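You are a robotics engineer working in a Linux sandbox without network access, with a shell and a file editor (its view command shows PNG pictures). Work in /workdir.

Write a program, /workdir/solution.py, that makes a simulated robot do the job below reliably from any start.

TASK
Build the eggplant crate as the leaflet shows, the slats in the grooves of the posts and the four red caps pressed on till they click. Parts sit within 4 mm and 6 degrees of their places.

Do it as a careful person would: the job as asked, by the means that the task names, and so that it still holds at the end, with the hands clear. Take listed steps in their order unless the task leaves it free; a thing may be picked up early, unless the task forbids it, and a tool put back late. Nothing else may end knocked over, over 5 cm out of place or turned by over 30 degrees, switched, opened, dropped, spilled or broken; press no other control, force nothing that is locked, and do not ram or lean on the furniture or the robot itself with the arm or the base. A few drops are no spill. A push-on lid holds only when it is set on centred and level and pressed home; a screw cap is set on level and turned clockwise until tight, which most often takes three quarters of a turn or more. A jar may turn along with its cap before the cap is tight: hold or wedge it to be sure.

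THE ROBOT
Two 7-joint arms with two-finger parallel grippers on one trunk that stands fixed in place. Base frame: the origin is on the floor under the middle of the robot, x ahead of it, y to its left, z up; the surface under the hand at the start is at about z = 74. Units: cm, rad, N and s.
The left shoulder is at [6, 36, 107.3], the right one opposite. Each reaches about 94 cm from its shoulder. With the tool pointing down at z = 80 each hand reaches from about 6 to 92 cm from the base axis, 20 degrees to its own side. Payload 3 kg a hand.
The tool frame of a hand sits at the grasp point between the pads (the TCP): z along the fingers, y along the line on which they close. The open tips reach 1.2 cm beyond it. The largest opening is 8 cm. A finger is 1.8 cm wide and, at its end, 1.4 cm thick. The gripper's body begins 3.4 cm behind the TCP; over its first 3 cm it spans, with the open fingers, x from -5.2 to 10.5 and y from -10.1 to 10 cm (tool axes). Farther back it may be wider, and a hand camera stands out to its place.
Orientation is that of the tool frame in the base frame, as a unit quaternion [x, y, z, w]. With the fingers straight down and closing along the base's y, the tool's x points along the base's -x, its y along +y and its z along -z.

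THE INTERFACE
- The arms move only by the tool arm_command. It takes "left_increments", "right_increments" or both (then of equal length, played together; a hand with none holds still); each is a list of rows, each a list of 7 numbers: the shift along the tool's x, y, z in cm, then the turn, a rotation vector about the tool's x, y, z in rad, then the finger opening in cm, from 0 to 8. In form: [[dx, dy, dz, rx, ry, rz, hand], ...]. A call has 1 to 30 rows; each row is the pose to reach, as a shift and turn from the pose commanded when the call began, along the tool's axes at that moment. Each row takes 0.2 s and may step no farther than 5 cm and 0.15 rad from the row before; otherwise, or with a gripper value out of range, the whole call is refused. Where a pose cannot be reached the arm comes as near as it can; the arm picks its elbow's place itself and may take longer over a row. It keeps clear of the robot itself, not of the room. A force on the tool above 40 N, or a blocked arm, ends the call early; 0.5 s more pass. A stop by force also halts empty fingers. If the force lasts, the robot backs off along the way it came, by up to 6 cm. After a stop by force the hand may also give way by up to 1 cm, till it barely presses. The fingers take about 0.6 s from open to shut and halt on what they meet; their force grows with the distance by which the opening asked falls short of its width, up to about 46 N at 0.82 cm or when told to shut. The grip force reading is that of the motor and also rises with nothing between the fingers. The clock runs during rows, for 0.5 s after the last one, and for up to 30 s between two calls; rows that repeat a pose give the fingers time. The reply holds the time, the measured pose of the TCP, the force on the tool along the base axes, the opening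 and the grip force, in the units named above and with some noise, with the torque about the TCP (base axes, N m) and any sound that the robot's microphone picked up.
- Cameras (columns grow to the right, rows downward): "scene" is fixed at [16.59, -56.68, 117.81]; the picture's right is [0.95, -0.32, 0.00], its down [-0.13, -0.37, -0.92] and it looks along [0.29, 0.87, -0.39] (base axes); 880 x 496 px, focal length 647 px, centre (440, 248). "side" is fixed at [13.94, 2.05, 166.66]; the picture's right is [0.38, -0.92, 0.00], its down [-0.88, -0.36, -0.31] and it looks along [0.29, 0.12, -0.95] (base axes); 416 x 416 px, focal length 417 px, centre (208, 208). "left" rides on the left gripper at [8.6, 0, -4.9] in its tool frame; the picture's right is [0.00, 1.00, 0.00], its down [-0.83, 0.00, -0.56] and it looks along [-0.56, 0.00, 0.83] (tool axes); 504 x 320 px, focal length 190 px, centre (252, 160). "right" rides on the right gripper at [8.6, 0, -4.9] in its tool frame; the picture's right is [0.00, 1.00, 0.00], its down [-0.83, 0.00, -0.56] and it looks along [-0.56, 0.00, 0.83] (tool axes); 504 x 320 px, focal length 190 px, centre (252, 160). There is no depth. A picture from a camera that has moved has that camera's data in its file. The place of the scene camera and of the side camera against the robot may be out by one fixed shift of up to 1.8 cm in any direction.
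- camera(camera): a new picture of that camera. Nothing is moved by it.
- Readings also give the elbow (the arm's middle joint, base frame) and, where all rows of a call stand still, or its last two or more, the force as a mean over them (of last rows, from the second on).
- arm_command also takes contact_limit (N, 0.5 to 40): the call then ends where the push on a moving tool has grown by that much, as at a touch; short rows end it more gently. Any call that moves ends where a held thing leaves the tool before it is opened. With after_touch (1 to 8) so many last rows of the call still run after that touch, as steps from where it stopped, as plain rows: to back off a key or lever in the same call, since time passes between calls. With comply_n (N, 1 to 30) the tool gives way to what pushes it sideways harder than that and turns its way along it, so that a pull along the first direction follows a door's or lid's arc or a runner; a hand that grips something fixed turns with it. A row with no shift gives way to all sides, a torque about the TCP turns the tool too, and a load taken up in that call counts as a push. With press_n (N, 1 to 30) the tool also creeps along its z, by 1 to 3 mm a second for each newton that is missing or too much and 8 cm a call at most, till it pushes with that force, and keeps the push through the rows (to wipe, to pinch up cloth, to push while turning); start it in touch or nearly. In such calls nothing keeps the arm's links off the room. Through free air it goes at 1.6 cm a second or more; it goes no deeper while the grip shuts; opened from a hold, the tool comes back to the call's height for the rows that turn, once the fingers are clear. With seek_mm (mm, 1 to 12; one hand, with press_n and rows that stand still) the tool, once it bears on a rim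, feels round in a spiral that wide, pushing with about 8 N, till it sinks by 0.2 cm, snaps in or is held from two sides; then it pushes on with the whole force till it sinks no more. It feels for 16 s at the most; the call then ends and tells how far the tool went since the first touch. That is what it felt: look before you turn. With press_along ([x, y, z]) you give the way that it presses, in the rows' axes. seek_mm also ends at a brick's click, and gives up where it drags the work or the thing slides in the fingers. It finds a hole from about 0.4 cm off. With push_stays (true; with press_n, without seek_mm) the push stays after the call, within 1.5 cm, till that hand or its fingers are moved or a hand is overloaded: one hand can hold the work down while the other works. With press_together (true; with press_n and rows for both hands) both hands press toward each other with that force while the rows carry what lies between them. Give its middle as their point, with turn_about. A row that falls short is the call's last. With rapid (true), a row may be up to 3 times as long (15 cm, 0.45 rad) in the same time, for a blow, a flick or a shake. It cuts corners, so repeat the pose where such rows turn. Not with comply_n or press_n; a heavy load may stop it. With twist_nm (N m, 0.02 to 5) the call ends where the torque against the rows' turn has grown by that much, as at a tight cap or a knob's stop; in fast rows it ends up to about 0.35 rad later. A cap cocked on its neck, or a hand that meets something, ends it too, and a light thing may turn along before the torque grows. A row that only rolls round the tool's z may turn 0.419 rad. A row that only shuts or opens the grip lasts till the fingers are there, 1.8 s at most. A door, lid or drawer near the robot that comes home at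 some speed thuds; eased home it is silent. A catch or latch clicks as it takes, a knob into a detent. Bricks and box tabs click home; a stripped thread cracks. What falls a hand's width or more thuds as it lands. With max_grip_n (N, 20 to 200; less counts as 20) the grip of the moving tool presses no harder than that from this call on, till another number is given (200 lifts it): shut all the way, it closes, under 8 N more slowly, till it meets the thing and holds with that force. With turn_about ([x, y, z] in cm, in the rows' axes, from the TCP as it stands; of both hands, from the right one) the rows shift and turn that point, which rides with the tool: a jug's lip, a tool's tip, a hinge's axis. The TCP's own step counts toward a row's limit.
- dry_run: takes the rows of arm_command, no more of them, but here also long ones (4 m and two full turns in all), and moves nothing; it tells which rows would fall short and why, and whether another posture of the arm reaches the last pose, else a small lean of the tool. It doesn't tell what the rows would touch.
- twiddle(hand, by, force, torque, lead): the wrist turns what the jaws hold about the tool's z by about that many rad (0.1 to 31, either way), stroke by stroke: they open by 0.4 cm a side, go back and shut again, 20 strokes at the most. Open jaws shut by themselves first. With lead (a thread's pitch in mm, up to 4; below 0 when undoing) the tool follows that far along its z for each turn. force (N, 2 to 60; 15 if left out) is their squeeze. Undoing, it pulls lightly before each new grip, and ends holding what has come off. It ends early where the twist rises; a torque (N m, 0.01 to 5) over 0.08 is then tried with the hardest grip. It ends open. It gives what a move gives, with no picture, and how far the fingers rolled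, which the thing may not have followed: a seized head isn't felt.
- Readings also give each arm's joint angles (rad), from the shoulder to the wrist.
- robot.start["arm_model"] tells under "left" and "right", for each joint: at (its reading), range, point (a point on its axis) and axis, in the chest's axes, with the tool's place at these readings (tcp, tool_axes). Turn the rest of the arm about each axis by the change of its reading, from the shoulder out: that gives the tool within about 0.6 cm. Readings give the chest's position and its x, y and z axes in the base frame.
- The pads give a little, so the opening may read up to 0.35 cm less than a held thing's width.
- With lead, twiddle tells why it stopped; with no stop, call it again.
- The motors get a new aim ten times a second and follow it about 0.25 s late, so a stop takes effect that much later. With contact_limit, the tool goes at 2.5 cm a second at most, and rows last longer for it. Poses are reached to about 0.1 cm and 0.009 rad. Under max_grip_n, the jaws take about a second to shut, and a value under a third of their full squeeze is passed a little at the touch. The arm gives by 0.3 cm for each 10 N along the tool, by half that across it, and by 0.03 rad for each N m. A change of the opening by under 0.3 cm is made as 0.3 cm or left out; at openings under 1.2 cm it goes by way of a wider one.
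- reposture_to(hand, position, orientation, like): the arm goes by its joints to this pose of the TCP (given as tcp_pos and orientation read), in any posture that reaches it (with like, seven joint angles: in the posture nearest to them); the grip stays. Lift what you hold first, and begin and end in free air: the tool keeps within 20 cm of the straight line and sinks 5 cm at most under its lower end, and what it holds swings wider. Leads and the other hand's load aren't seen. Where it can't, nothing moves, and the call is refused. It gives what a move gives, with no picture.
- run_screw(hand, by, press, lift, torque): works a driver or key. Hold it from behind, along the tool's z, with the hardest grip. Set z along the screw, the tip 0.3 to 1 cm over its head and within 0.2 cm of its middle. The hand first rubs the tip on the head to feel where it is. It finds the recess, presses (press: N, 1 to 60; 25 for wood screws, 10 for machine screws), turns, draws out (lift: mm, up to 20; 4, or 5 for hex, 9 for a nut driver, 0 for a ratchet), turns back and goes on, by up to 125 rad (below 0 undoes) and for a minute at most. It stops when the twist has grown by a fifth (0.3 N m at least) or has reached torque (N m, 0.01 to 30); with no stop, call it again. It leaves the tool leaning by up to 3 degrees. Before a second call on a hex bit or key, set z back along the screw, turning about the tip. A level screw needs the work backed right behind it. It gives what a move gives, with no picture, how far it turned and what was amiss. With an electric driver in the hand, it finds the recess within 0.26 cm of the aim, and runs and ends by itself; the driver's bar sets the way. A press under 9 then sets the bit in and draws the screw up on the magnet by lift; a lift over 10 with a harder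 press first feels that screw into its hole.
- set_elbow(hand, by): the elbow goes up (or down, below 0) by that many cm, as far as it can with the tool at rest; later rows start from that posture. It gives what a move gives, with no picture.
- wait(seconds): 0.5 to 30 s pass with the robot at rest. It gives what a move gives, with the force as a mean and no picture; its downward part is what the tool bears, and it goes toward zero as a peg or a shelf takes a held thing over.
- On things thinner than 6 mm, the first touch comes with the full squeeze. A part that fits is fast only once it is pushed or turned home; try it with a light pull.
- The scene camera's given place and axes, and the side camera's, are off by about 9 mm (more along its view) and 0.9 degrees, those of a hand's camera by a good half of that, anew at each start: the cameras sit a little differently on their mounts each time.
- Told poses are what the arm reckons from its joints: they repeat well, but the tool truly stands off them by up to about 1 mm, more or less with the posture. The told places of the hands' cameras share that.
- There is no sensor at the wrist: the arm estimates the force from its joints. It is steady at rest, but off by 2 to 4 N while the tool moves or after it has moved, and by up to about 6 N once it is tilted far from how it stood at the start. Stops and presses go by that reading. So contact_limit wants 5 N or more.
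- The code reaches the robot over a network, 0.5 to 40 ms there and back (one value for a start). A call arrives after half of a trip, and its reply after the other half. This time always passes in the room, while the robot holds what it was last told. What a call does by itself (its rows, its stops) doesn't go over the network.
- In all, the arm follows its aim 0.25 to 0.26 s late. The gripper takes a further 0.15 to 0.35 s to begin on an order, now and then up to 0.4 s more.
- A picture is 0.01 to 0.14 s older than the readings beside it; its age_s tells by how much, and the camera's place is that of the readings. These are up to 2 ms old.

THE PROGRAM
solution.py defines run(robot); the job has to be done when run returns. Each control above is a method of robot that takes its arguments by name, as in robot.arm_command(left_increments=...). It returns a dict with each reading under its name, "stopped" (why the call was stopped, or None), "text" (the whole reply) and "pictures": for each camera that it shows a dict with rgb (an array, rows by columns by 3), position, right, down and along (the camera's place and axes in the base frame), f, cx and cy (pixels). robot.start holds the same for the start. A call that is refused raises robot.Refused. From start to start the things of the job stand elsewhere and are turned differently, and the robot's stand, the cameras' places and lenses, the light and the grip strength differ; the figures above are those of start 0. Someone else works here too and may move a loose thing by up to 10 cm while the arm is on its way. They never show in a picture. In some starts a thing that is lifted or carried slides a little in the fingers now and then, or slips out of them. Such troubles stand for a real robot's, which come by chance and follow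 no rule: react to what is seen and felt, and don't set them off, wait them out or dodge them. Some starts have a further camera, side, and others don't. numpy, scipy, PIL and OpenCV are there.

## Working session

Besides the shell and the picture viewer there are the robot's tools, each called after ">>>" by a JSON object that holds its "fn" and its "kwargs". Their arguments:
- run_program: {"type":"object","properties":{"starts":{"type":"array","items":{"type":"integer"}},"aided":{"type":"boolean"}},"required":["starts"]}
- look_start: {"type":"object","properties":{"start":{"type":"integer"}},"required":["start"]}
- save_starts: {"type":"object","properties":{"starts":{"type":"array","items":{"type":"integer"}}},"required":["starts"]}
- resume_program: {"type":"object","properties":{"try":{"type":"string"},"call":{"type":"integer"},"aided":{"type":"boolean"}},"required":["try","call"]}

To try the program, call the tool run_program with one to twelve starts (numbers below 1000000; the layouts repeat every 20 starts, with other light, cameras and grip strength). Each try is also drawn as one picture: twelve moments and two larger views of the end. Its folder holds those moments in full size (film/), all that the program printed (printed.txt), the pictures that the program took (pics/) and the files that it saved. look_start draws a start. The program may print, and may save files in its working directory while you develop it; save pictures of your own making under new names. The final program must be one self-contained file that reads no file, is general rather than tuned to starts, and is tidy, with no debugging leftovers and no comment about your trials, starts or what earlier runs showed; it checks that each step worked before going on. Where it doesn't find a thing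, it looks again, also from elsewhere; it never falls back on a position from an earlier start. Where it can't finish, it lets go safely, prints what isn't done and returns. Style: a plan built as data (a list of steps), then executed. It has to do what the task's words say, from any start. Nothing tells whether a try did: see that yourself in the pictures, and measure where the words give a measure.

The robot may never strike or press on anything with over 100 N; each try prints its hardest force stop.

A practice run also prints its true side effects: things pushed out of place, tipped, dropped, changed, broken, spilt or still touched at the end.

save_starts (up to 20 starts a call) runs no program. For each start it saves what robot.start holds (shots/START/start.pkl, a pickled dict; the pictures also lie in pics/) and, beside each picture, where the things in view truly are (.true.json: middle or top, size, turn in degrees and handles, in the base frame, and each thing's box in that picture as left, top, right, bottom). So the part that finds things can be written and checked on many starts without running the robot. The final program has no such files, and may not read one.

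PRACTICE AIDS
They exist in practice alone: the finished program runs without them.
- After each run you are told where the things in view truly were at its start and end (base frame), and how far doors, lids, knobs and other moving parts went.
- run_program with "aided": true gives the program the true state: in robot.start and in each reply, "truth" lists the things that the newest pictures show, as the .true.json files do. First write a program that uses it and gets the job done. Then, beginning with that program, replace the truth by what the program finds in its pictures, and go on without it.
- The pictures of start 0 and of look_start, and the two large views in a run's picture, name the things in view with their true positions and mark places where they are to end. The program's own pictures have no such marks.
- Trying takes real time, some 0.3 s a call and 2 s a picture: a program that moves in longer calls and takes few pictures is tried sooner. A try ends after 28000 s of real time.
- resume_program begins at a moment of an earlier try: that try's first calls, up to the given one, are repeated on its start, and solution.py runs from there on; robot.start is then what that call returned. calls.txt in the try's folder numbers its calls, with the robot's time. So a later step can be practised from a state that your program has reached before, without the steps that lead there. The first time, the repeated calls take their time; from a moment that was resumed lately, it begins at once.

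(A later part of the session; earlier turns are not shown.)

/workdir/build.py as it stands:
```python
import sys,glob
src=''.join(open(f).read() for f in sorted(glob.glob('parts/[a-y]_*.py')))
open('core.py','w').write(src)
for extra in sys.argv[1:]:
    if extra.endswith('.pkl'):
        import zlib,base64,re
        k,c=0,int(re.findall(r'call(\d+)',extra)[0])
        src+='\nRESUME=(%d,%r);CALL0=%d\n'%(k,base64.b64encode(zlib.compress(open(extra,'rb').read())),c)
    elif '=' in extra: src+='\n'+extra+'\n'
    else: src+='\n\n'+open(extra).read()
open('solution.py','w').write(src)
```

```bash
cd /workdir && sed -n 451,870p parts/g_job.py
```

```text
                    again = seat.pose @ tool_pose(0, 0, 8.0, 0, -45)
                    seat.cost += min(tightness(relief, apply(raised(again, 0.6), hand_skin(3.7))) + strain(self.left, again), 12)
                seats.append(seat)
        return seats

    def ways_round(self, start, goal):
        """Two short ways (lists of x, y) from pose to pose that lead round the crate's front rather than over or behind it."""
        floor, ways = self.fixtures['floor'].pose, []
        behind = 0, 4 * np.sign(apply(inv(floor), self.fixtures['leaflet'].middle)[1])
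        corners = [apply(floor, (a * 15, b * 12, 0)) for a, b in CORNERS]
        for stops in itertools.chain(*(itertools.permutations(corners, count) for count in range(3))):
            ends = apply(inv(floor), [start[:3, 3], *stops, goal[:3, 3]])[:, :2]
            legs = [np.linspace(a, b, 30)[:, None] - behind for a, b in zip(ends, ends[1:])]
            over = [(abs(leg) < np.add(CORNER, [(-1, 3), (2, 6)])).all(2).sum(1).mean() for leg in legs]
            ways.append((np.linalg.norm(np.diff(ends, axis=0), axis=1) @ (1 + 2 * np.array(over)), [stop[:2] for stop in stops]))
        return [stops for _, stops in sorted(ways, key=lambda way: way[0])[:2]]

    # ---- taking and setting parts

    def grasp(self, thing, grip):
        """Looks at the thing from just over it and shuts the fingers on it. Gives its pose in the tool frame."""
        arm = self.left
        self.right.retrace()
        self.misses.append(thing.pose @ grip.approach)
        arm.travel(raised(thing.pose @ grip.approach, 5), self.relief(), grip.opening, onward=5)
        views, before = [arm.look()], thing.pose
        if thing.kind in RACKS:
            self.track(views, thing)
        elif thing in self.base:
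            self.track(views, self.base[thing])
            self.refine(views, thing)
        elif self.astray(thing):
            self.best_of(views, [thing], [before], STILL)
        else:
            self.best_of(views, [thing], [before], ON_TABLE, (4, 4, 3, 2), 12)
        if thing is not self.right.load and support(views, [thing], self.things())[0] < 0.48:
            thing.pose = before
            raise Trouble(f'the {thing.kind} is not where it was')
        goal = arm.true_to(thing.pose @ grip.approach)
        above, lowest = raised(goal, 3), raised(goal, -0.5 * grip.shallow)
        if not arm.move(line(arm.aim, above, 1.0) + [above] + line(above, lowest, 0.5), contact_limit=8):
            if not grip.shallow or arm.pose[2, 3] > goal[2, 3] + 0.15:
                raise Trouble(f'the fingers met something beside the {thing.kind}')
            arm.go(raised(arm.aim, 0.06))
        error = untwist(inv(arm.pose) @ thing.pose @ grip.approach)
        arm.grip(0)
        if arm.width < 0.45 or (grip.firm and abs(arm.width - grip.width) > 0.35):
            arm.grip(grip.opening)
            raise Trouble(f'the fingers missed the {thing.kind}')
        self.misses.pop()
        return twist(error * (1, 0, 1, 0, 1, 0)) @ inv(grip.tool)

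    def take(self, part, grip):
        """Lifts a part, and sets it down again if it is jammed so that the crate or a rack comes along."""
        arm, spot = self.left, apply(part.pose @ grip.tool, [(0, 0, 0)]) * (1, 1, 0) + (0, 0, TABLE + 0.3)
        tipped = part in self.base and lean_of(part.pose) > 7.5
        under = [rack for rack in self.homes if (tipped or self.astray(part)) and depth_in([rack], spot)[0] > 0]
        under = [] if self.right.load else under + [self.fixtures['floor']] * int(self.in_crate(part))
        arm.hold = self.grasp(part, grip)
        arm.load, self.firm, self.unsure = part, grip.firm, self.unsure or self.astray(part)
        self.note_loose(part)
        if self.right.load:
            self.right.load = None
            self.right.grip(2.6)
            self.right.go(VICE @ shift(z=-12), 2.0)
            self.right.trail = [PARKED]
            self.right.retrace()
        if tipped:
            arm.go(righted(arm.aim @ arm.hold) @ inv(arm.hold), 0.2)
        start = arm.aim
        arm.go(raised(start, 2.5), 0.6)
        if not all(self.stands_flat(fixture) for fixture in under):
            arm.go(start, 0.3, contact_limit=8)
            self.misses.append(start)
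            self.let_go()
            raise Trouble(f'the {part.kind} is jammed')

    def let_go(self):
        """Opens the left hand and draws it up, at first along the faces of its fingers."""
        arm = self.left
        arm.load = None
        arm.grip(min(round(arm.width, 1) + 1.2, 8))
        clear = shift(*3 * unit(UP - arm.aim[2, 1] * arm.aim[:3, 1])) @ arm.aim
        arm.move(line(arm.aim, clear, 1.5) + line(clear, raised(clear, 3), 1.5))

    def line_up(self, seat, twirl):
        """Brings the load over its seat and measures both, once more if it has turned in the fingers. Gives the tool's goal."""
        arm, base = self.left, self.fixtures[seat.base or 'floor']
        for _ in range(3):
            hold = arm.hold
            over = raised(self.seat_pose(seat) @ twirl @ inv(hold), seat.entry + HOVER)
            ways = self.ways_round(arm.aim, over) if seat.kind != 'post' else ()
            arm.travel(over, self.relief(), ways=ways, onward=seat.entry + HOVER - seat.may_fall)
            self.watch()
            own = arm.look()
            if seat.base:
                self.track([own], base)
            side = self.side_view(base) if seat.base else self.right.look()
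            if seat.posts:
                fit([own, side], [Group([self.seated[name]], IN_SOCKET) for name in seat.posts], self.things(), (2, 2))
            self.measure_load(own, side, self.firm)
            if apart(hold, arm.hold)[1] < 6:
                return self.seat_pose(seat) @ twirl @ inv(arm.hold)
            self.right.retrace()
        raise Trouble(f'the {seat.kind} does not stay put in the fingers')

    def lower_into(self, seat, twirl):
        """Lowers the load into its seat. False if it stuck on the way, and has been lifted off again."""
        arm, put = self.left, self.line_up(seat, twirl)
        relief, opening = self.relief(), round(arm.width + 1.2, 1)
        height = seat.release(relief, put, opening)[1]
        if seat in SEATS and relief.rise(apply(raised(put, height), hand_skin(opening)), 0.125) > 0.15:
            raise Trouble(f'the hand has no room to set the {seat.kind} in')
        way = max(seat.ways_in(self.seat_pose(seat), put), key=lambda way: (arm.ease(way[0]), arm.gap_to_other(way[:1], 0)))
        way = [raised(T, max(put[2, 3] + height - T[2, 3], 0)) for T in way]
        arm.go(arm.true_to(way[0]), 0.5)
        *way, goal = (arm.true_to(T) for T in [*way, raised(put, height)])
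        poses = line(arm.aim, way[0]) + [T for a, b in zip(way, way[1:]) for T in line(a, b, 0.15)] + line(way[-1], goal, 0.5)
        arm.move(poses, contact_limit=9)

        def stuck():
            return seat.base and not arm.clicked and arm.pose[2, 3] - goal[2, 3] > (0.55 if seat.kind == 'cap' else 0.4)

        if stuck() and seat.kind in ('post', 'cap'):
            arm.move([arm.aim], press_n=12, seek_mm=3, press_along=arm.downward)
        if not stuck():
            return True
        arm.go(raised(way[0], 4), 0.5)
        self.measure_load(arm.look(), self.side_view(self.fixtures[seat.base]), self.firm)
        self.right.retrace()
        return False

    def press_home(self):
        """Presses the held cap down, harder by steps, till it clicks."""
        arm = self.left
        if not arm.clicked:
            arm.move([arm.aim] * 10, press_n=30, press_along=arm.downward)
        if not arm.clicked:
            arm.go(raised(arm.aim, -0.6), 0.04, contact_limit=6)
        if not arm.clicked:
            arm.go(raised(arm.aim, -0.6), 0.2)
        return arm.clicked

    def set_in(self, seat, twirl):
        """Puts the load in the seat, and checks that it stays there. A post that was set in from the side is looked at from above."""
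        arm, part = self.left, self.left.load
        if not any(self.lower_into(seat, twirl) for _ in range(3)):
            raise Trouble(f'the {seat.kind} does not go in')
        if seat.kind == 'cap' and seat.base and not self.press_home():
            raise Trouble('the cap did not click')
        self.let_go()
        part.pose = self.seat_pose(seat) @ twirl
        if not seat.base or (part.kind == 'post' and lean_of(arm.pose) < 155):
            self.unsure = True
            return
        views = [arm.look()]
        if part.kind != 'cap':
            self.track(views, self.fixtures[seat.base])
            views.append(self.side_view(self.fixtures[seat.base]))
            if self.best_of(views, [part], [self.seat_pose(seat) @ twirl], FREE) < 0.6 or (seat in SEATS and not self.sits_in(part, seat)):
                raise Trouble(f'the {seat.kind} does not sit right')
        self.note_seated(views, part, seat)

    def hand_over(self, seat, twirl):
        """Gives the load to the right hand, which turns it on edge."""
        left, right, part = self.left, self.right, self.left.load
        right.retrace()
        left.travel(seat.pose @ twirl @ inv(left.hold), self.relief(), ways=self.ways_round(left.aim, seat.pose))
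        right.go(seat.tool @ shift(z=-12))
        self.measure_load(left.look(), right.look(), self.firm)
        left.go(left.true_to(seat.pose @ twirl @ inv(left.hold)), 1.0)
        right.go(seat.tool @ shift(z=-4), 2.0, opening=2.6)
        if not right.go(right.true_to(seat.tool), 0.5, contact_limit=8):
            raise Trouble(f'the right hand met the {part.kind}')
        right.grip(0)
        if abs(right.width - 0.7) > 0.3:
            right.grip(2.6)
            raise Trouble(f'the right hand missed the {part.kind}')
        right.load, right.hold = part, inv(seat.tool) @ seat.pose @ twirl
        self.let_go()
        right.go(VICE)

    def bring(self, choice):
        """Carries out a choice. False if there is none."""
        if not choice.part:
            return False
        if not self.left.load:
            self.take(choice.part, choice.grip)
        try:
            (self.hand_over if isinstance(choice.seat, Vice) else self.set_in)(choice.seat, choice.twirl)
        finally:
            if self.left.load:
                self.misses.append(self.seat_pose(choice.seat) @ choice.twirl @ choice.grip.tool)
        return True

    # ---- making room

    def slide(self, thing, goals):
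        """Slides a rack over the table, or the divider along its slot, to the first of the goals for which the hand has room."""
        arm, moved = self.left, self.with_riders(thing) if thing.kind in RACKS else [thing]
        here, there = self.relief(*[thing][thing.kind in RACKS:]), self.relief(*moved)

        def cost(grip, pose, relief):
            return tightness(relief, apply(pose @ grip.tool, hand_skin(grip.opening))) + strain(arm, pose @ grip.tool, 10)

        grips = [(grip.cost + cost(grip, thing.pose, here) + self.failed_before(thing.pose @ grip.tool), grip) for grip in GRIPS[thing.kind]]
        grips = [(first, grip) for first, grip in grips if first < np.inf]
        for goal in goals if grips else ():
            total, grip = min(((first + cost(grip, goal, there), grip) for first, grip in grips), key=lambda option: option[0])
            if total < np.inf:
                step = inv(thing.pose) @ goal
                hold = self.grasp(thing, grip)
                arm.go(arm.true_to(thing.pose @ step @ inv(hold)), 0.4, contact_limit=15)
                Group(moved, RIGID).move_to(arm.pose @ hold)
                self.unsure |= moved != self.with_contents(thing)
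                self.let_go()
                self.track([arm.look()], self.base.get(thing, thing))
                return True
        return False

    def shift_divider(self, parts, seat, limit):
        """Slides the divider half out of its slot, for it stands in the hand's way to the short slats."""
        rack = self.fixtures['short rack']
        for divider in [part for part in self.with_contents(rack) if part.kind == 'divider' and seat.kind == 'short slat']:
            start, relief, options = divider.pose, self.relief(rack, divider), []
            for x in (-4.6, 4.6):
                divider.pose = start @ shift(*(inv(start) @ rack.pose @ (x, 0, 0, 1))[:1])
                if relief.rise(apply(divider.pose, divider.shape.points), 0.5) < 0:
                    costs = [self.choose([part], [seat]).cost for part in parts]
                    options += [(np.minimum(costs, 20).sum(), divider.pose)] * int(min(costs) < limit - 1)
            divider.pose = start
            return self.slide(divider, [goal for _, goal in sorted(options, key=lambda option: option[0])])
        return False

    def rack_goals(self, rack, *without):
        """The poses to which a rack can slide, the nearest first."""
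        relief, foot, options = self.relief(*self.with_riders(rack), *without), rack.shape.points + 0.2 * UP, []
        for x, y, yaw in itertools.product(range(-6, 7, 2), range(-7, 8), (0, -10, 10, -20, 20)):
            way = [shift(k * x, k * y) @ rack.pose @ turn('z', k * yaw) for k in (0.5, 1)]
            if all(relief.rise(points, 0.5) < 0 < relief.wall_gap(points) - 0.5 and self.on_table(points) for points in (apply(T, foot) for T in way)):
                options.append((np.hypot(x, y) + 0.12 * abs(yaw), way[-1]))
        return [goal for _, goal in sorted(options, key=lambda option: option[0])]

    def pull_away(self, part):
        """Slides a slat rack away from a part that lies near it or, if the part lies on it, from what bars the way there."""
        outline = cKDTree(apply(part.pose, part.shape.points)[:, :2])
        for rack in self.homes:
            def gap(pose):
                return min(outline.query(apply(pose, rack.shape.points)[:, :2])[0].min(), 7)
            if part in self.with_riders(rack):
                return self.shift_rack(rack, {part: loose_grips(part, Relief(self.with_riders(rack), self.wall))[:30]})
            goals = [goal for goal in self.rack_goals(rack, part) if gap(goal) > gap(rack.pose) + 2] if gap(rack.pose) < 5 else []
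            if self.slide(rack, sorted(goals, key=lambda goal: -gap(goal))):
                self.unsure = True
                return True
        return False

    def shift_rack(self, rack, grips):
        """Slides the rack a little, to where the hand has room to take more of some parts on it. grips: those for each part."""
        relief = self.relief(*self.with_riders(rack))

        def within_reach(goal):
            def roomy(part, grip):
                tool = goal @ inv(rack.pose) @ part.pose @ grip.approach
                return tightness(relief, apply(tool, hand_skin(grip.opening))) == 0 and self.left.ease(tool) > 0.2
            return sum(any(roomy(part, grip) for grip in grips[part]) for part in grips)

        goals, now = self.rack_goals(rack), within_reach(rack.pose)
        counts = sorted({len(grips), now + 1}, reverse=True)
        return self.slide(rack, (goal for count in counts if count > now for goal in goals if within_reach(goal) >= count))

    def drag(self, part, margin, flat=True):
        """Drags a part under the fingertips, this far clear of other things, till there is room to take it: lying flat, or as it is."""
        arm, relief, alone, after = self.left, self.relief(part), Relief([part], self.wall), lying(part) if flat else part
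        points, hand, yaw = apply(part.pose, part.shape.points), hand_skin(0), heading(part)
        grips = loose_grips(after, Relief([after], self.wall))
        takes = [grip for grip in grips if grip.firm][:40:3] if flat else grips[:300:5]

        @lru_cache(maxsize=None)
        def clear(x, y):
            there = points + (x, y, 0)
            return self.on_table(there + (3 * (x > 0.5), 0, 0)) and relief.rise(there, margin if np.hypot(x, y) > 3 else 0) < 0.25

        @lru_cache(maxsize=None)
        def roomy(x, y):
            there = shift(x, y) @ after.pose
            return (not flat or relief.rise(apply(there, part.shape.points), 0.5) < 0.1) and any(
                arm.ease(there @ grip.approach) > 0.6 and tightness(relief, apply(there @ grip.approach, hand_skin(grip.opening + 1))) == 0
                for grip in takes)

        for headroom, touch in itertools.product((14, 6), touches(part, alone)) if shortest_way(yaw, clear, roomy) else ():
            def passable(x, y):
                return clear(x, y) and strain(arm, shift(x, y) @ touch, 6) + tightness(relief, apply(shift(x, y) @ touch, hand)) < np.inf
            free = strain(arm, touch, 6, headroom) + tightness(relief, apply(touch, hand)) + self.failed_before(touch) < np.inf
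            way = free and shortest_way(yaw, passable, roomy)
            if way:
                self.misses.append(touch)
                arm.travel(raised(touch, 3), self.relief(), 0, onward=3)
                if not arm.go(raised(touch, -1.5), 0.4, contact_limit=7):
                    arm.move([T @ arm.aim for T in way], press_n=10, press_along=arm.downward)
                    part.pose = shift(*(arm.pose - touch)[:2, 3]) @ part.pose
                self.unsure = True
                return True
        return False

    def unbuild(self, stray):
        """Takes one of the parts of the crate that bar the hand's way to a stray part back to its rack."""
        def within_reach(without):
            return any(strain(self.left, stray.pose @ grip.approach, 7, 14) < np.inf for grip in loose_grips(stray, self.relief(*without)))

        capped = [('post', *name[1:]) for name in self.seated if name[0] == 'cap']
        slatted = [post for seat in SEATS if seat.name in self.seated for post in seat.posts]
        removable = [self.seated[seat.name] for seat in SEATS if seat.name in self.seated and not set(seat.posts) & set(capped)
                     and not (seat.name in slatted and capped)]
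        if within_reach([]) or not within_reach(removable):
            return False
        for part in list(removable):
            others = [other for other in removable if other is not part]
            removable = others if within_reach(others) else removable
        held = [seat for seat in SEATS if self.seated.get(seat.name) in removable][-1]
        part = self.seated[[held, *self.upon(held)][-1].name]
        return self.bring(self.choose([part], [seat for seat in self.spare_seats(part) if seat.base]))

    # ---- the steps

    def fetch(self, parts, seat):
        """Takes one of some awkwardly placed parts to the seat, back to its rack, or a step nearer to that."""
        def seats(part):
            barred = any(self.astray(other) and self.in_crate(other) for other in self.parts if other is not part)
            return [seat] * (part.kind == seat.kind and not barred) + self.spare_seats(part)

        return any(self.bring(self.choose([part], seats(part), any_grip=True)) for part in parts)

    def free(self, part):
        """Does one thing toward making room to take a stray part."""
        return self.drag(part, 0.5) or self.unbuild(part) or self.pull_away(part) or self.drag(part, 0) or self.drag(part, 0, flat=False)

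    def advance(self, seat):
        """Does one thing toward filling the seat: first of all it sees to the stray parts. False if nothing can be done."""
        strays = [part for part in self.parts if self.astray(part) and (part.kind != 'cap' or seat.kind == 'cap' or self.in_crate(part))]
        strays.sort(key=lambda part: (part.kind == 'post' and lean_of(part.pose) < 10, -part.middle[2]))
        if any(self.fetch([part], seat) or self.free(part) for part in strays):
            return True
        if any(self.in_crate(part) for part in strays):
            return False
        parts = [part for part in self.parts if part.kind == seat.kind and part not in self.seated.values() and not self.astray(part)]
        choice = self.choose(parts, [seat])
        if choice.cost > 7 and parts and seat.kind.endswith('slat'):
            easy = dict.fromkeys(parts, [grip for grip in GRIPS[seat.kind] if grip.cost < 0.6])
            if self.shift_divider(parts, seat, choice.cost) or self.shift_rack(self.base[parts[0]], easy):
                return True
        return self.bring(choice) or self.fetch(parts, seat) or any(self.free(part) for part in parts if part not in self.base)

    def fit_part(self, seat):
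        """Fills the seat, and before it any earlier one that has been emptied again."""
        for _ in range(14):
            if self.unsure and not self.right.load:
                self.take_stock()
            empty = [other for other in SEATS[:SEATS.index(seat) + 1] if other.name not in self.seated]
            if not empty:
                self.misses = []
                return
            if not self.advance(empty[0]):
                break
        self.misses = []
        raise Trouble(f'no {empty[0].kind} can be brought to its place')

    def restore_racks(self):
        for rack, home in self.homes.items():
            distance, angle = apart(rack.pose, home)
            if distance > 2.5 or angle > 15:
                goals = [(np.dot(apart(goal, home), (1, 0.2)), goal) for goal in self.rack_goals(rack)]
                self.slide(rack, [goal for off, goal in sorted(goals, key=lambda option: option[0]) if off < distance + 0.2 * angle - 1])

    def clear_hands(self):
        self.right.retrace()
        self.left.travel(tool_pose(42, 25, 106), self.relief(), 8)

    def recover(self):
        """After a mishap: puts down what the left hand still holds, and looks at everything again."""
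        arm, part = self.left, self.left.load
        if part:
            arm.go(raised(arm.aim, 3), 1.0)
            self.right.retrace()
            grip = Grip(inv(arm.hold), np.eye(4), arm.width, arm.width + 1.2, 0, self.firm)
            seats = [seat for seat in self.spare_seats(part) if not (self.firm and isinstance(seat, Vice))]
            if not self.bring(self.destination(part, grip, seats, self.relief())):
                raise Trouble(f'there is no place to put the {part.kind}')
        if self.surveyed:
            self.take_stock()

    def give_up(self):
        """Sets down what the hands hold where they are, and tells what isn't done."""
        for arm in (self.left, self.right):
            with suppress(Trouble):
                if arm.load:
                    arm.go(raised(arm.aim, TABLE - arm.aim[2, 3]), 0.5, contact_limit=7)
                    arm.load = None
                    arm.grip(min(arm.width + 1.2, 8))
                    arm.go(raised(arm.aim, 12), 1.5)
        with suppress(Trouble):
            self.clear_hands()
        print('Not done:', ', '.join(seat.kind for seat in SEATS if seat.name not in self.seated) or 'clearing the hands')


def run(robot):
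    job, mishaps, most_seated = Job(robot), 0, 0
    while mishaps < MAX_MISHAPS:
        try:
            if mishaps:
                job.recover()
            for name, *arguments in PLAN:
                getattr(job, name)(*arguments)
            return
        except (Trouble, robot.Refused) as trouble:
            print('Mishap:', trouble)
            mishaps = 1 if len(job.seated) > most_seated else mishaps + 1
            most_seated = max(most_seated, len(job.seated))
    job.give_up()
```

```bash
cd /workdir && cp -r parts parts_038 && python build.py hooks.py runs/037_start150/state_18_call412.pkl "REREAD=True" && tail -5 solution.py | cut -c1-200
```

```text
        print('time %.0f'%(time.time()-T0))

RESUME=(0,b'eJzsvAlYTd37/18SqSgliSJzaJ5LWavxnAoRyZBo0jxoFpE5adCEMlQKDahEirQaVKJ5nud5OiVl5n86+5wI+TzPp/P8Ps//ur7ncjlnr33vtV7rXtO913vv3GcGmdPQ0ox/vGgNA73o1G0MAs8Fbl93MtAtkM9rprO+pWWg10JrRyvbI4IHDG3sjAWt

REREAD=True
```

>>> {"fn": "resume_program", "kwargs": {"try": "036_start150", "call": 618, "aided": true}}

```text
start 150: the program ran to its end; ended at 1622 s after 188 calls; force stops 0; side effects: none; picture: runs/039_start150/film.png
truly, at the start (base frame, cm): crate floor middle [49.2, 14.4, 75.6], turned -86.0 degrees; corner post middle [36.8, 23.3, 80.1], turned -90.0 degrees; corner post middle [36.8, 17.9, 80.1], turned 0.0 degrees; corner post middle [36.8, 12.5, 80.1], turned -90.0 degrees; corner post middle [36.8, 7.1, 80.1], turned 180.0 degrees; long slat middle [46.6, 46.6, 77.0], turned 9.0 degrees; short slat middle [52.2, -3.5, 77.0], turned 32.0 degrees; long slat middle [47.1, 43.2, 77.0], turned 9.0 degrees; short slat middle [54.0, -6.4, 77.0], turned 32.0 degrees; long slat middle [47.7, 39.9, 77.0], turned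 9.0 degrees; short slat middle [55.8, -9.3, 77.0], turned 32.0 degrees; long slat middle [48.2, 36.5, 77.0], turned 9.0 degrees; short slat middle [57.6, -12.2, 77.0], turned 32.0 degrees; divider middle [59.3, -15.1, 78.9], turned 32.0 degrees; corner cap middle [26.8, 13.8, 75.0], turned 45.0 degrees; corner cap middle [33.6, 43.1, 74.8], turned 85.0 degrees
truly, at the end (base frame, cm): crate floor middle [48.8, 14.3, 75.6], turned -88.0 degrees; corner post middle [54.7, 24.0, 80.0], turned 180.0 degrees; corner post middle [43.0, 4.5, 80.0], turned 3.0 degrees; corner post middle [42.3, 23.6, 80.0], turned -88.0 degrees; corner post middle [55.4, 5.0, 80.0], turned 92.0 degrees; long slat middle [42.6, 14.1, 82.4], turned -88.0 degrees; short slat middle [49.2, 4.8, 78.0], turned 2.0 degrees; long slat middle [55.0, 14.5, 82.4], turned -87.0 degrees; short slat middle [48.4, 23.8, 78.0], turned 2.0 degrees; long slat middle [42.6, 14.1, 78.0], turned -88.0 degrees; short slat middle [48.4, 23.9, 82.4], turned 2.0 degrees; long slat middle [55.0, 14.5, 78.0], turned -87.0 degrees; short slat middle [49.3, 4.8, 82.4], turned 2.0 degrees; divider middle [48.8, 14.4, 79.9], turned 2.0 degrees; corner cap middle [54.7, 24.0, 85.6], turned 91.0 degrees; corner cap middle [42.3, 23.6, 85.6], turned 93.0 degrees
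Mishap: the cap does not stay put in the fingers
time 473
```

View /workdir/runs/039_start150/film.png

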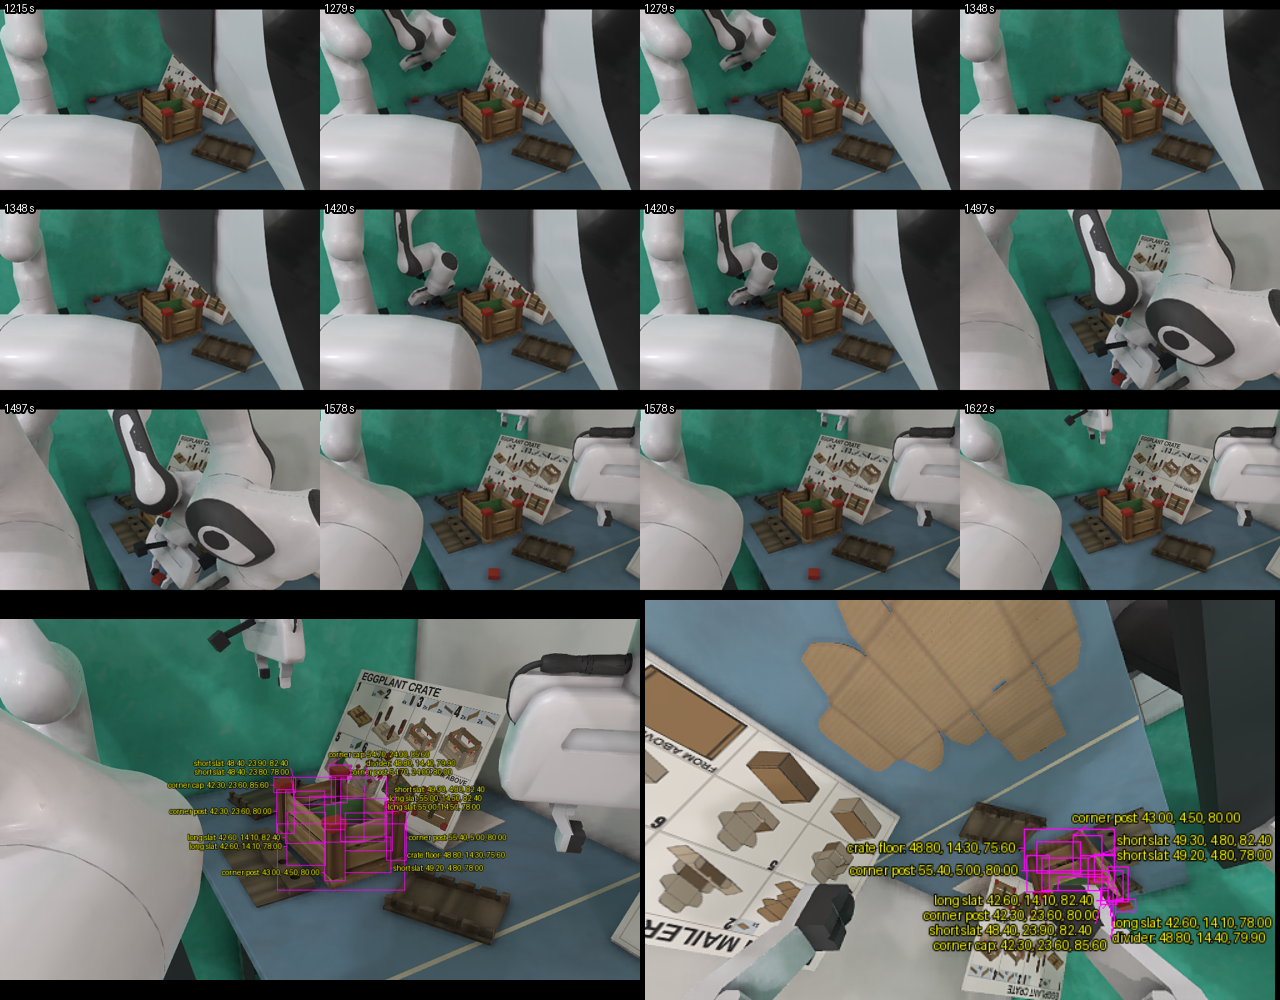

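```bash
cd /workdir && cat lg.py | head -30; python lg.py 039 150 0 400 150 2>&1 | tail -70 | cut -c1-170
```

```text
"""lg.py RUN START from to [width] [pattern]: log lines between two call numbers"""
import sys,glob,re
d=glob.glob('runs/%s_start%s'%tuple(sys.argv[1:3]))+glob.glob('runs/%s_start%s_*'%tuple(sys.argv[1:3]));a,b=map(int,sys.argv[3:5]);w=int(sys.argv[5]) if len(sys.argv)>5 else 170
k=0;c=0
for l in open(d[0]+'/log.txt').read().split('Traceback')[0].splitlines():
    m=re.search(r'#(\d+)',l);k=int(m.group(1)) if m else k
    if a<=k<=b and c<70 and (len(sys.argv)<7 or re.search(sys.argv[6],l)):
        l=re.sub(r' err \[[^]]*\]','',l.strip()).replace(', ',',');l=re.sub(r'; the commanded pose.*','',l)
        l=re.sub(r"\{'contact_limit': (\d+)\} stopped in row \d+ \(\w+ hand\): the force on the tool changed.*",r'STOP\1',l);l=re.sub(r"\{'contact_limit': (\d+)\}",r'',l)
        print(l.replace("'",'')[:w]);c+=1
== restore_racks #0 t 1
== fit_part (cap,1,1) #0 t 1
== take_stock #0 t 1
#1 l (41.91 25.03 105.89|0.2 -0.1 0.1) w 8.01 F [0.58,-0.22,-0.78] ey 30
#2 r (42.02 -42.03 105.95|50.1 -9.8 -0.3) w 8.01 F [-0.06,-0.55,-1.25] ey -66
#4 l (38.86 24.99 93.41|0.2 9.9 0.0) w 8.01 F [0.98,0.68,-0.2] ey 31
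truth #5 OFF corner post [43.0,4.5,80.0] d[-0.5,-0.1,0.1] tilt 0; OFF corner post [55.4,5.0,80.0] d[-0.4,-0.5,0.1] tilt 0; OFF short slat [49.2,4.8,78
#7 l (41.93 25.01 93.69|64.9 19.8 0.2) w 8.01 F [-0.55,0.63,-1.38] ey 31
#10 l (39.63 28.92 93.13|-60.1 4.9 -0.0) w 8.01 F [1.58,-1.19,-0.6] ey 32
#13 l (43.51 27.61 93.40|-119.9 10.0 -0.1) w 8.01 F [0.19,0.19,-0.43] ey 33
#16 l (44.04 17.98 110.02|0.1 19.7 -0.1) w 8.01 F [0.7,-0.03,-0.97] ey 31
#19 l (60.02 17.96 110.05|0.1 15.1 0.0) w 8.01 F [1.11,0.48,-0.03] ey 35
best floor (48.68 14.37 74.02|92.5 -0.0 -0.0) d [-0.11 0.24 -0.01|0.0 0.0 -2.0] 0.84
best long rack (47.05 41.50 73.99|9.5 -0.0 -0.2) d [-0.10 -0.10 -0.01|0.0 -0.0 -0.2] 0.91
best short rack (55.63 -9.11 73.97|31.6 -0.0 0.1) d [0.05 0.12 -0.00|0.0 0.0 -0.3] 0.89
best post rack (36.77 15.28 73.97|-0.2 -0.1 0.0) d [0.03 0.02 0.01|0.0 0.0 -0.1] 0.95
best divider (48.65 14.39 75.72|-177.5 -0.1 -0.3) d [0.02 -0.04 -0.09|-0.2 -0.2 0.4] 0.94
best cap (33.44 43.13 74.00|-4.2 0.0 0.0) d [-0.00 0.00 0.00|0.0 0.0 0.0] 0.01
best cap (27.64 49.86 74.02|-9.5 0.4 1.6) d [0.08 0.33 -0.08|1.7 0.3 -9.5] 0.90
best cap (27.65 49.86 74.02|-9.6 0.4 1.7) d [-0.24 0.12 -0.08|1.7 0.2 -9.6] 0.91
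best cap (27.64 49.87 74.02|-9.5 0.4 1.6) d [-0.04 0.18 -0.08|1.7 0.3 -9.5] 0.90
best cap (27.65 49.89 74.00|-10.2 0.2 1.9) d [-26.80 -13.45 -10.74|1.5 1.4 77.7] 0.91
best cap (27.65 49.88 74.01|79.7 -1.8 0.1) d [0.00 -0.00 0.00|-0.1 -0.0 89.9] 0.90
best cap (27.65 49.86 74.00|80.2 -0.0 -0.0) d [-0.02 -0.00 0.00|-0.0 -0.0 0.6] 0.90
NOTE stock: missing [] astray []
choose: none []
NOTE choose: none [(cap,(27.65 49.86 74.00|80.2 -0.0 -0.0))]
== drag cap  #20 t 36
== unbuild cap #20 t 38
== pull_away cap #20 t 38
== slide long rack  #20 t 38
== slide short rack  #20 t 39
== drag cap  #20 t 39
== drag cap  #20 t 40
#21 l (60.02 17.96 110.05|0.1 15.1 0.0) w 0.0 F [0.75,0.54,0.05] ey 35
#22 swing left 1 [-0.2,0.2,0.6] -> [0.3,0.2,-0.1] ey 32
#24 l (27.88 49.71 80.15|-59.7 50.0 -0.1) w 0.0 F [-0.02,-1.51,-1.12] ey 37
#25 l (27.93 49.75 77.06|-59.7 50.0 -0.1) w 0.0 F [-0.4,-0.6,0.4] ey 36 STOP7
#26 l (30.80 49.25 77.05|-60.1 50.2 -0.5) w 0.0 F [-5.14,0.66,9.67] ey 36 {press_n: 10,press_along: [-0.7663547289662055,0.0009140127961791977,0.64241
== take_stock #26 t 62
#27 l (30.83 49.22 82.80|-59.9 50.0 -0.1) w 0.0 F [0.31,-0.22,-0.12] ey 36
#29 l (30.81 49.21 90.72|-59.5 50.1 0.6) w 8.01 F [-1.26,-0.73,-0.28] ey 37
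#30 swing left 1 [0.1,-0.2,-0.2] -> [-0.4,-0.2,0.3] ey 34
#32 l (35.01 39.72 93.41|0.1 10.1 0.1) w 8.01 F [0.07,0.22,-1.42] ey 34
truth #33 OFF corner cap [28.9,49.6,74.8] d[-1.7,0.1,0.0] tilt 0
#35 l (39.17 39.72 93.40|-119.8 9.9 0.1) w 8.01 F [-0.18,-0.79,-0.38] ey 38
#38 l (44.09 17.96 109.92|0.1 19.9 0.1) w 8.01 F [0.32,1.04,-1.1] ey 34
#41 l (60.07 18.04 109.93|0.2 14.9 0.4) w 8.01 F [1.0,0.4,-0.16] ey 33
best floor (48.70 14.37 74.01|92.6 -0.0 -0.0) d [-0.00 -0.02 -0.00|0.0 0.0 0.1] 0.85
best long rack (47.04 41.52 73.99|9.5 -0.0 -0.2) d [-0.01 0.02 -0.01|0.0 0.0 0.0] 0.91
best short rack (55.66 -9.12 73.97|31.7 -0.0 0.1) d [0.02 -0.03 0.00|0.0 0.0 0.0] 0.88
best post rack (36.77 15.29 73.98|-0.2 -0.1 0.0) d [-0.01 0.01 0.01|0.0 0.0 -0.0] 0.94
best divider (48.64 14.40 75.75|-177.5 0.0 -0.3) d [0.06 -0.07 -0.06|-0.3 -0.0 0.3] 0.95
best cap (30.58 49.44 73.95|80.5 -0.1 -0.1) d [-0.11 0.03 -0.05|-0.1 -0.1 0.3] 0.27
best cap (28.71 49.59 74.13|-9.8 0.4 1.6) d [0.06 0.06 0.03|1.6 0.3 -9.8] 0.96
best cap (28.72 49.59 74.14|-9.9 0.3 1.6) d [-0.07 -0.02 0.04|1.6 0.1 -10.0] 0.96
best cap (28.74 49.59 74.16|78.5 -2.5 -0.1) d [0.06 0.06 0.06|1.6 -2.2 78.5] 0.96
best cap (28.73 49.60 74.15|79.3 -2.4 0.2) d [-26.50 -12.34 -10.59|3.5 -0.3 167.0] 0.96
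best cap (28.72 49.59 74.15|169.4 -0.3 -2.1) d [-0.01 0.01 -0.00|0.3 0.1 90.2] 0.96
best cap (28.68 49.59 74.00|170.5 -0.0 -0.0) d [0.05 0.01 0.00|-0.0 -0.0 1.1] 0.94
NOTE stock: missing [] astray []
choose: none []
NOTE choose: none [(cap,(28.68 49.59 74.00|170.5 -0.0 -0.0))]
== drag cap  #42 t 96
== unbuild cap #42 t 98
== pull_away cap #42 t 99
== slide long rack  #42 t 99
== slide short rack  #42 t 100
== drag cap  #42 t 100
== drag cap  #42 t 102
```

```bash
cd /workdir && python lg.py 039 150 43 190 170 'NOTE|==|choose|best cap|press|STOP|truth' 2>&1 | cut -c1-170 | awk 'NR>8' | head -75
```

```text
best cap (29.48 49.53 74.10|-10.2 0.4 2.2) d [-26.41 -11.61 -10.64|1.7 1.7 77.6] 0.94
best cap (29.48 49.53 74.09|-10.2 0.3 2.2) d [0.00 0.00 -0.00|0.0 -0.1 -0.0] 0.94
best cap (29.46 49.49 74.00|-10.0 0.0 0.0) d [-0.01 -0.04 0.00|0.0 0.0 0.2] 0.92
NOTE stock: missing [] astray []
choose: none []
NOTE choose: none [(cap,(29.46 49.49 74.00|-10.0 0.0 0.0))]
== drag cap  #62 t 162
== unbuild cap #62 t 164
== pull_away cap #62 t 165
== slide long rack  #62 t 165
== slide short rack  #62 t 165
== drag cap  #62 t 166
== drag cap  #62 t 167
#66 l (29.07 46.12 76.68|-69.7 50.1 0.1) w 0.0 F [0.28,-1.01,0.53] ey 36 {press_n: 10,press_along: [-0.7670729977889142,-0.0020892463732800626,0.6415564286270697]}
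== take_stock #66 t 187
truth #70 OFF corner cap [29.5,49.0,74.8] d[0.5,2.6,0.0] tilt 0
best cap (28.93 46.44 74.00|-9.9 -0.2 0.0) d [-0.02 -0.00 -0.00|0.0 -0.2 0.1] 0.21
best cap (29.40 49.05 74.09|78.7 -1.9 -0.3) d [0.05 0.11 -0.01|1.1 -1.8 78.7] 0.95
best cap (29.40 49.04 74.09|-10.0 -0.2 1.6) d [-0.03 -0.05 -0.01|1.5 -0.3 -10.0] 0.95
best cap (29.40 49.05 74.09|78.8 -1.9 -0.3) d [0.01 0.06 -0.01|1.1 -1.8 78.8] 0.95
best cap (29.40 49.05 74.09|79.5 -2.0 -0.2) d [-25.92 -11.73 -10.64|2.8 -0.8 167.3] 0.96
best cap (29.40 49.05 74.09|79.5 -1.9 -0.2) d [-0.00 0.00 -0.00|0.0 0.1 0.1] 0.96
best cap (29.37 49.03 74.00|79.9 -0.0 -0.0) d [-0.02 0.03 0.00|-0.0 -0.0 0.3] 0.93
NOTE stock: missing [] astray []
choose: none []
NOTE choose: none [(cap,(29.37 49.03 74.00|79.9 -0.0 -0.0))]
== drag cap  #81 t 218
#85 l (32.61 42.13 76.78|-69.9 40.1 0.1) w 0.0 F [-0.29,-0.82,1.62] ey 37 {press_n: 10,press_along: [-0.6438156245592521,0.0005161440041770993,0.7651804853554143]}
== take_stock #85 t 235
truth #89 OFF corner cap [31.7,44.8,74.8] d[-0.9,2.4,0.0] tilt 0
best cap (32.63 42.41 73.99|79.9 -0.0 -0.0) d [-0.03 -0.02 -0.01|-0.0 -0.0 -0.0] 0.11
best cap (31.57 44.81 74.11|77.9 -1.4 -1.4) d [0.06 0.01 0.01|-0.2 -2.1 77.9] 0.90
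best cap (31.57 44.81 74.11|77.9 -1.4 -1.4) d [0.07 0.11 0.01|-0.2 -2.1 77.9] 0.89
best cap (31.57 44.81 74.11|-11.5 -1.2 1.2) d [0.04 -0.08 0.01|1.1 -1.3 -11.5] 0.90
best cap (31.57 44.80 74.11|-11.5 -1.2 1.1) d [0.02 -0.06 0.01|1.0 -1.3 -11.5] 0.89
best cap (31.57 44.81 74.11|77.9 -1.4 -1.4) d [0.06 0.05 0.01|-0.2 -2.1 77.9] 0.90
best cap (31.61 44.79 74.12|-101.8 1.1 3.0) d [-21.58 -9.67 -10.61|3.3 0.8 -13.9] 0.90
best cap (31.60 44.80 74.12|-101.8 1.4 2.4) d [-0.01 -0.01 0.00|-0.6 0.3 -0.1] 0.90
best cap (31.52 44.80 74.00|-101.3 0.0 0.0) d [0.02 -0.08 0.00|0.0 0.0 0.6] 0.88
NOTE stock: missing [] astray []
choose: none []
NOTE   choose 11.1 table w3.1 rough  cap (31.52 44.80 74.00|-101.3 0.0 0.0) at [32,45,76,-36,18,24] put [31,-13,76,0,0,30] open 5.3 1.9s
best cap (31.56 44.79 74.01|-101.8 -0.0 0.0) d [0.01 0.05 0.00|0.0 -0.0 -0.5] 0.91
truth #119 LOAD d[-0.11,0.02,-0.12] tilt 0/0.3
best cap (30.78 -13.45 76.55|-90.8 2.2 -0.7) d [-0.06 -0.06 0.07|-0.5 2.0 -0.5] 0.29
best cap (30.99 -13.91 76.56|-66.0 -18.5 -5.1) d [0.39 0.15 0.08|-0.9 -19.5 23.2] 0.63
best cap (30.99 -13.86 76.51|-65.9 -16.6 -4.2) d [0.40 0.22 -0.02|-0.3 -19.5 24.0] 0.61
truth #124 LOAD d[0.63,0.05,0.66] tilt 14/0.3
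best cap (30.76 -13.44 76.50|-89.9 0.2 -0.6) d [-0.03 -0.10 -0.00|-0.4 -0.0 0.1] 0.09
best cap (30.22 -12.65 76.45|-99.7 13.8 -1.1) d [-0.81 -0.64 -0.06|0.2 13.7 -9.4] 0.43
best cap (30.26 -12.65 76.41|-100.3 13.6 -0.3) d [-0.79 -0.50 -0.10|1.5 13.4 -10.3] 0.48
truth #130 LOAD d[0.01,-0.23,0.03] tilt 2/0.4
best cap (30.91 -13.44 76.36|-90.4 1.2 -0.5) d [-0.04 0.04 -0.10|-0.3 0.9 -0.3] 0.51
best cap (30.79 -13.47 76.34|-99.4 6.0 2.4) d [-0.01 -0.09 -0.12|3.0 5.4 -9.4] 0.95
best cap (30.76 -13.56 76.33|-100.8 3.5 1.9) d [0.13 -0.15 -0.02|2.8 2.2 -10.4] 0.98
== recover #132 t 356
truth #138 LOAD d[-0.05,-0.0,-0.09] tilt 2/0.6
best cap (36.32 -11.08 76.48|-120.8 -0.9 1.4) d [0.04 0.02 0.01|1.9 -1.2 -0.8] 0.99
== take_stock #143 t 377
best cap (36.52 -11.04 74.03|-120.2 -0.3 0.8) d [0.02 0.04 0.03|0.8 -0.3 -0.2] 0.91
NOTE stock: missing [] astray []
== restore_racks #167 t 407
```

```bash
cd /workdir && python build.py hooks.py runs/037_start155/state_17_call836.pkl "REREAD=True"
```

```text
(no output)
```

>>> {"fn": "resume_program", "kwargs": {"try": "036_start155", "call": 385, "aided": true}}

```text
start 155: the program ran to its end; ended at 1109 s after 148 calls; force stops 0; side effects: none; picture: runs/040_start155/film.png
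truly, at the start (base frame, cm): crate floor middle [62.0, 24.8, 75.6], turned -86.0 degrees; corner post middle [46.5, 33.8, 80.1], turned -90.0 degrees; corner post middle [46.5, 28.4, 80.1], turned 0.0 degrees; corner post middle [46.5, 23.0, 80.1], turned -90.0 degrees; corner post middle [46.5, 17.6, 80.1], turned -180.0 degrees; long slat middle [56.0, 51.5, 77.0], turned 1.0 degrees; short slat middle [55.9, 4.7, 77.0], turned -3.0 degrees; long slat middle [56.0, 48.1, 77.0], turned 1.0 degrees; short slat middle [55.7, 1.3, 77.0], turned -3.0 degrees; long slat middle [56.1, 44.7, 77.0], turned 1.0 degrees; short slat middle [55.5, -2.1, 77.0], turned -3.0 degrees; long slat middle [56.1, 41.3, 77.0], turned 1.0 degrees; short slat middle [55.3, -5.5, 77.0], turned -3.0 degrees; divider middle [55.1, -8.9, 78.9], turned -3.0 degrees; corner cap middle [41.2, 47.7, 74.8], turned -44.0 degrees; corner cap middle [54.7, 58.2, 74.8], turned 5.0 degrees
truly, at the end (base frame, cm): crate floor middle [62.2, 24.8, 75.6], turned -86.0 degrees; corner post middle [55.4, 33.8, 80.0], turned -86.0 degrees; corner post middle [56.8, 14.9, 80.0], turned 4.0 degrees; corner post middle [67.8, 34.8, 80.0], turned -176.0 degrees; corner post middle [69.1, 15.8, 80.0], turned 94.0 degrees; long slat middle [68.5, 25.3, 78.0], turned -86.0 degrees; short slat middle [62.9, 15.4, 78.0], turned 4.0 degrees; long slat middle [56.1, 24.3, 78.0], turned -86.0 degrees; short slat middle [61.7, 34.3, 78.0], turned 4.0 degrees; long slat middle [56.1, 24.4, 82.4], turned -86.0 degrees; short slat middle [63.0, 15.3, 82.4], turned 4.0 degrees; long slat middle [68.5, 25.3, 82.4], turned -86.0 degrees; short slat middle [61.7, 34.3, 82.4], turned 5.0 degrees; divider middle [62.3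, 24.9, 79.9], turned 5.0 degrees; corner cap middle [67.8, 34.8, 85.6], turned -85.0 degrees; corner cap middle [55.4, 33.8, 85.6], turned 4.0 degrees
time 1394
```

View /workdir/runs/040_start155/film.png

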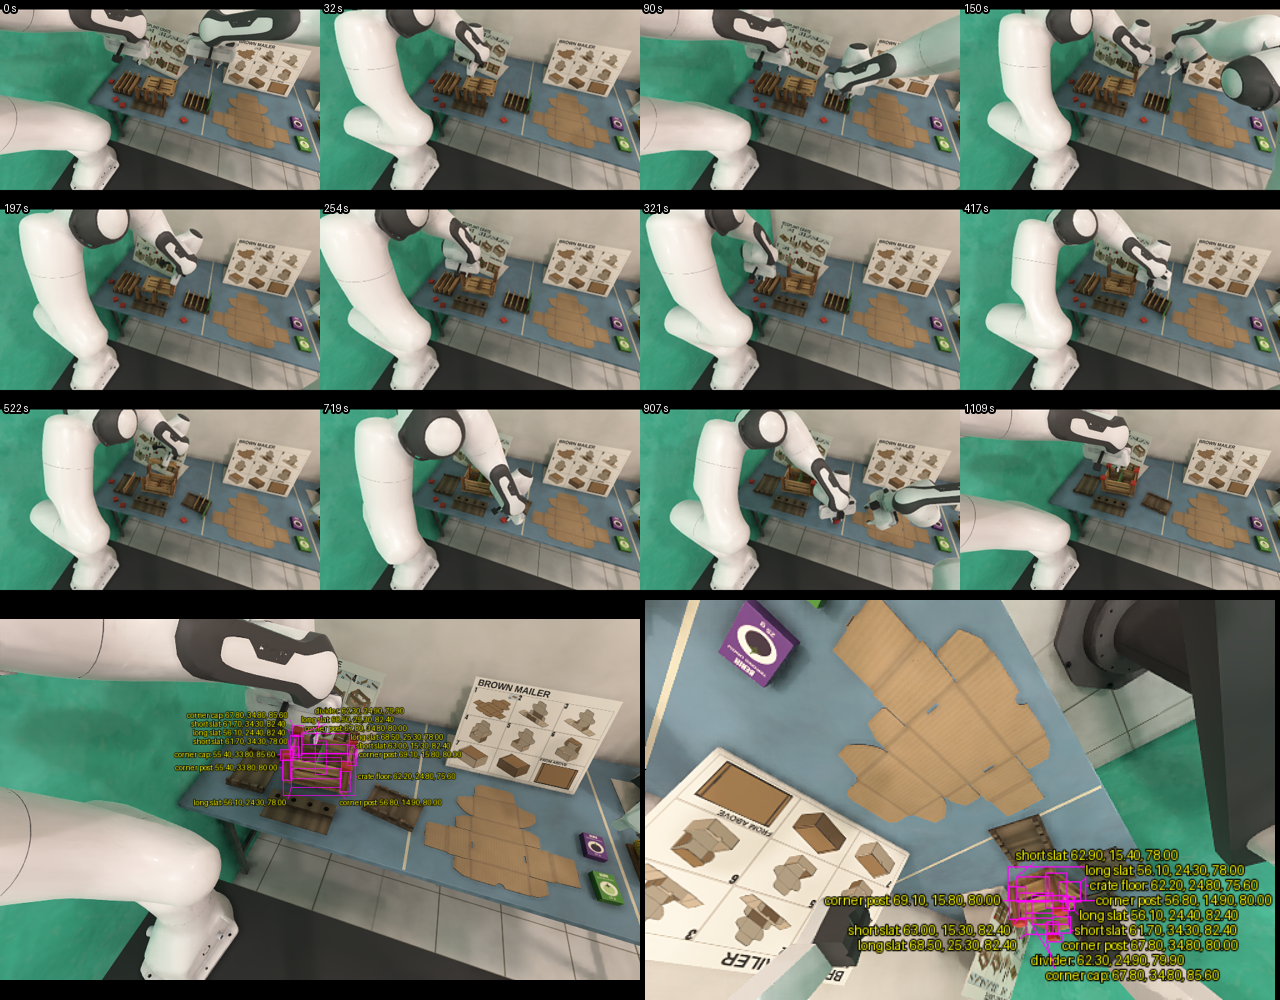

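```bash
cd /workdir && python lg.py 040 155 0 190 170 'NOTE|==|choose|press|STOP' 2>&1 | cut -c1-170 | head -50
```

```text
== restore_racks #0 t 997
== fit_part (cap,1,-1) #0 t 997
== take_stock #0 t 997
NOTE stock: missing [] astray [(cap,[59.5,38.3,75.6],90)]
NOTE   choose 18.1 table w3.1   cap (59.66 39.02 75.57|163.3 -88.8 -83.1) at [60,39,76,-100,-20,2] put [41,-4,76,-150,-10,17] open 4.4 1.9s
== take_stock #49 t 1134
NOTE stock: missing [] astray [(cap,[41.2,-3.9,75.5],91)]
NOTE   choose 5.4 (cap,1,-1) w3.1   cap (41.83 -3.49 75.50|172.4 -88.7 -142.8) at [41,-4,77,-150,30,-52] put [68,36,86,-85,-31,-3] open 4.4 2.7s
#104 l (67.70 35.77 86.23|-85.2 -27.4 0.3) w 3.06 F [-4.59,0.04,27.79] ey 50 {press_n: 30,press_along: [0.4530587554038137,-0.0034294617614600955,0.8914740618458699]} hea
== take_stock #107 t 1299
NOTE stock: missing [] astray []
== fit_part (cap,1,1) #127 t 1331
choose 3.2 (cap,1,1) w3.1   cap (54.82 58.20 74.00|5.1 -0.0 0.0) at [55,58,76,-85,40,4] put [55,34,86,-84,40,4] open 4.6 0.1s
#143 l (55.56 33.74 86.56|-85.4 40.1 -0.4) w 3.06 F [-5.6,1.8,27.64] ey 34 {press_n: 30,press_along: [-0.6392476174943792,0.005713213929488971,0.7689797414199907]} head p
== restore_racks #146 t 1390
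== clear_hands #146 t 1390
```

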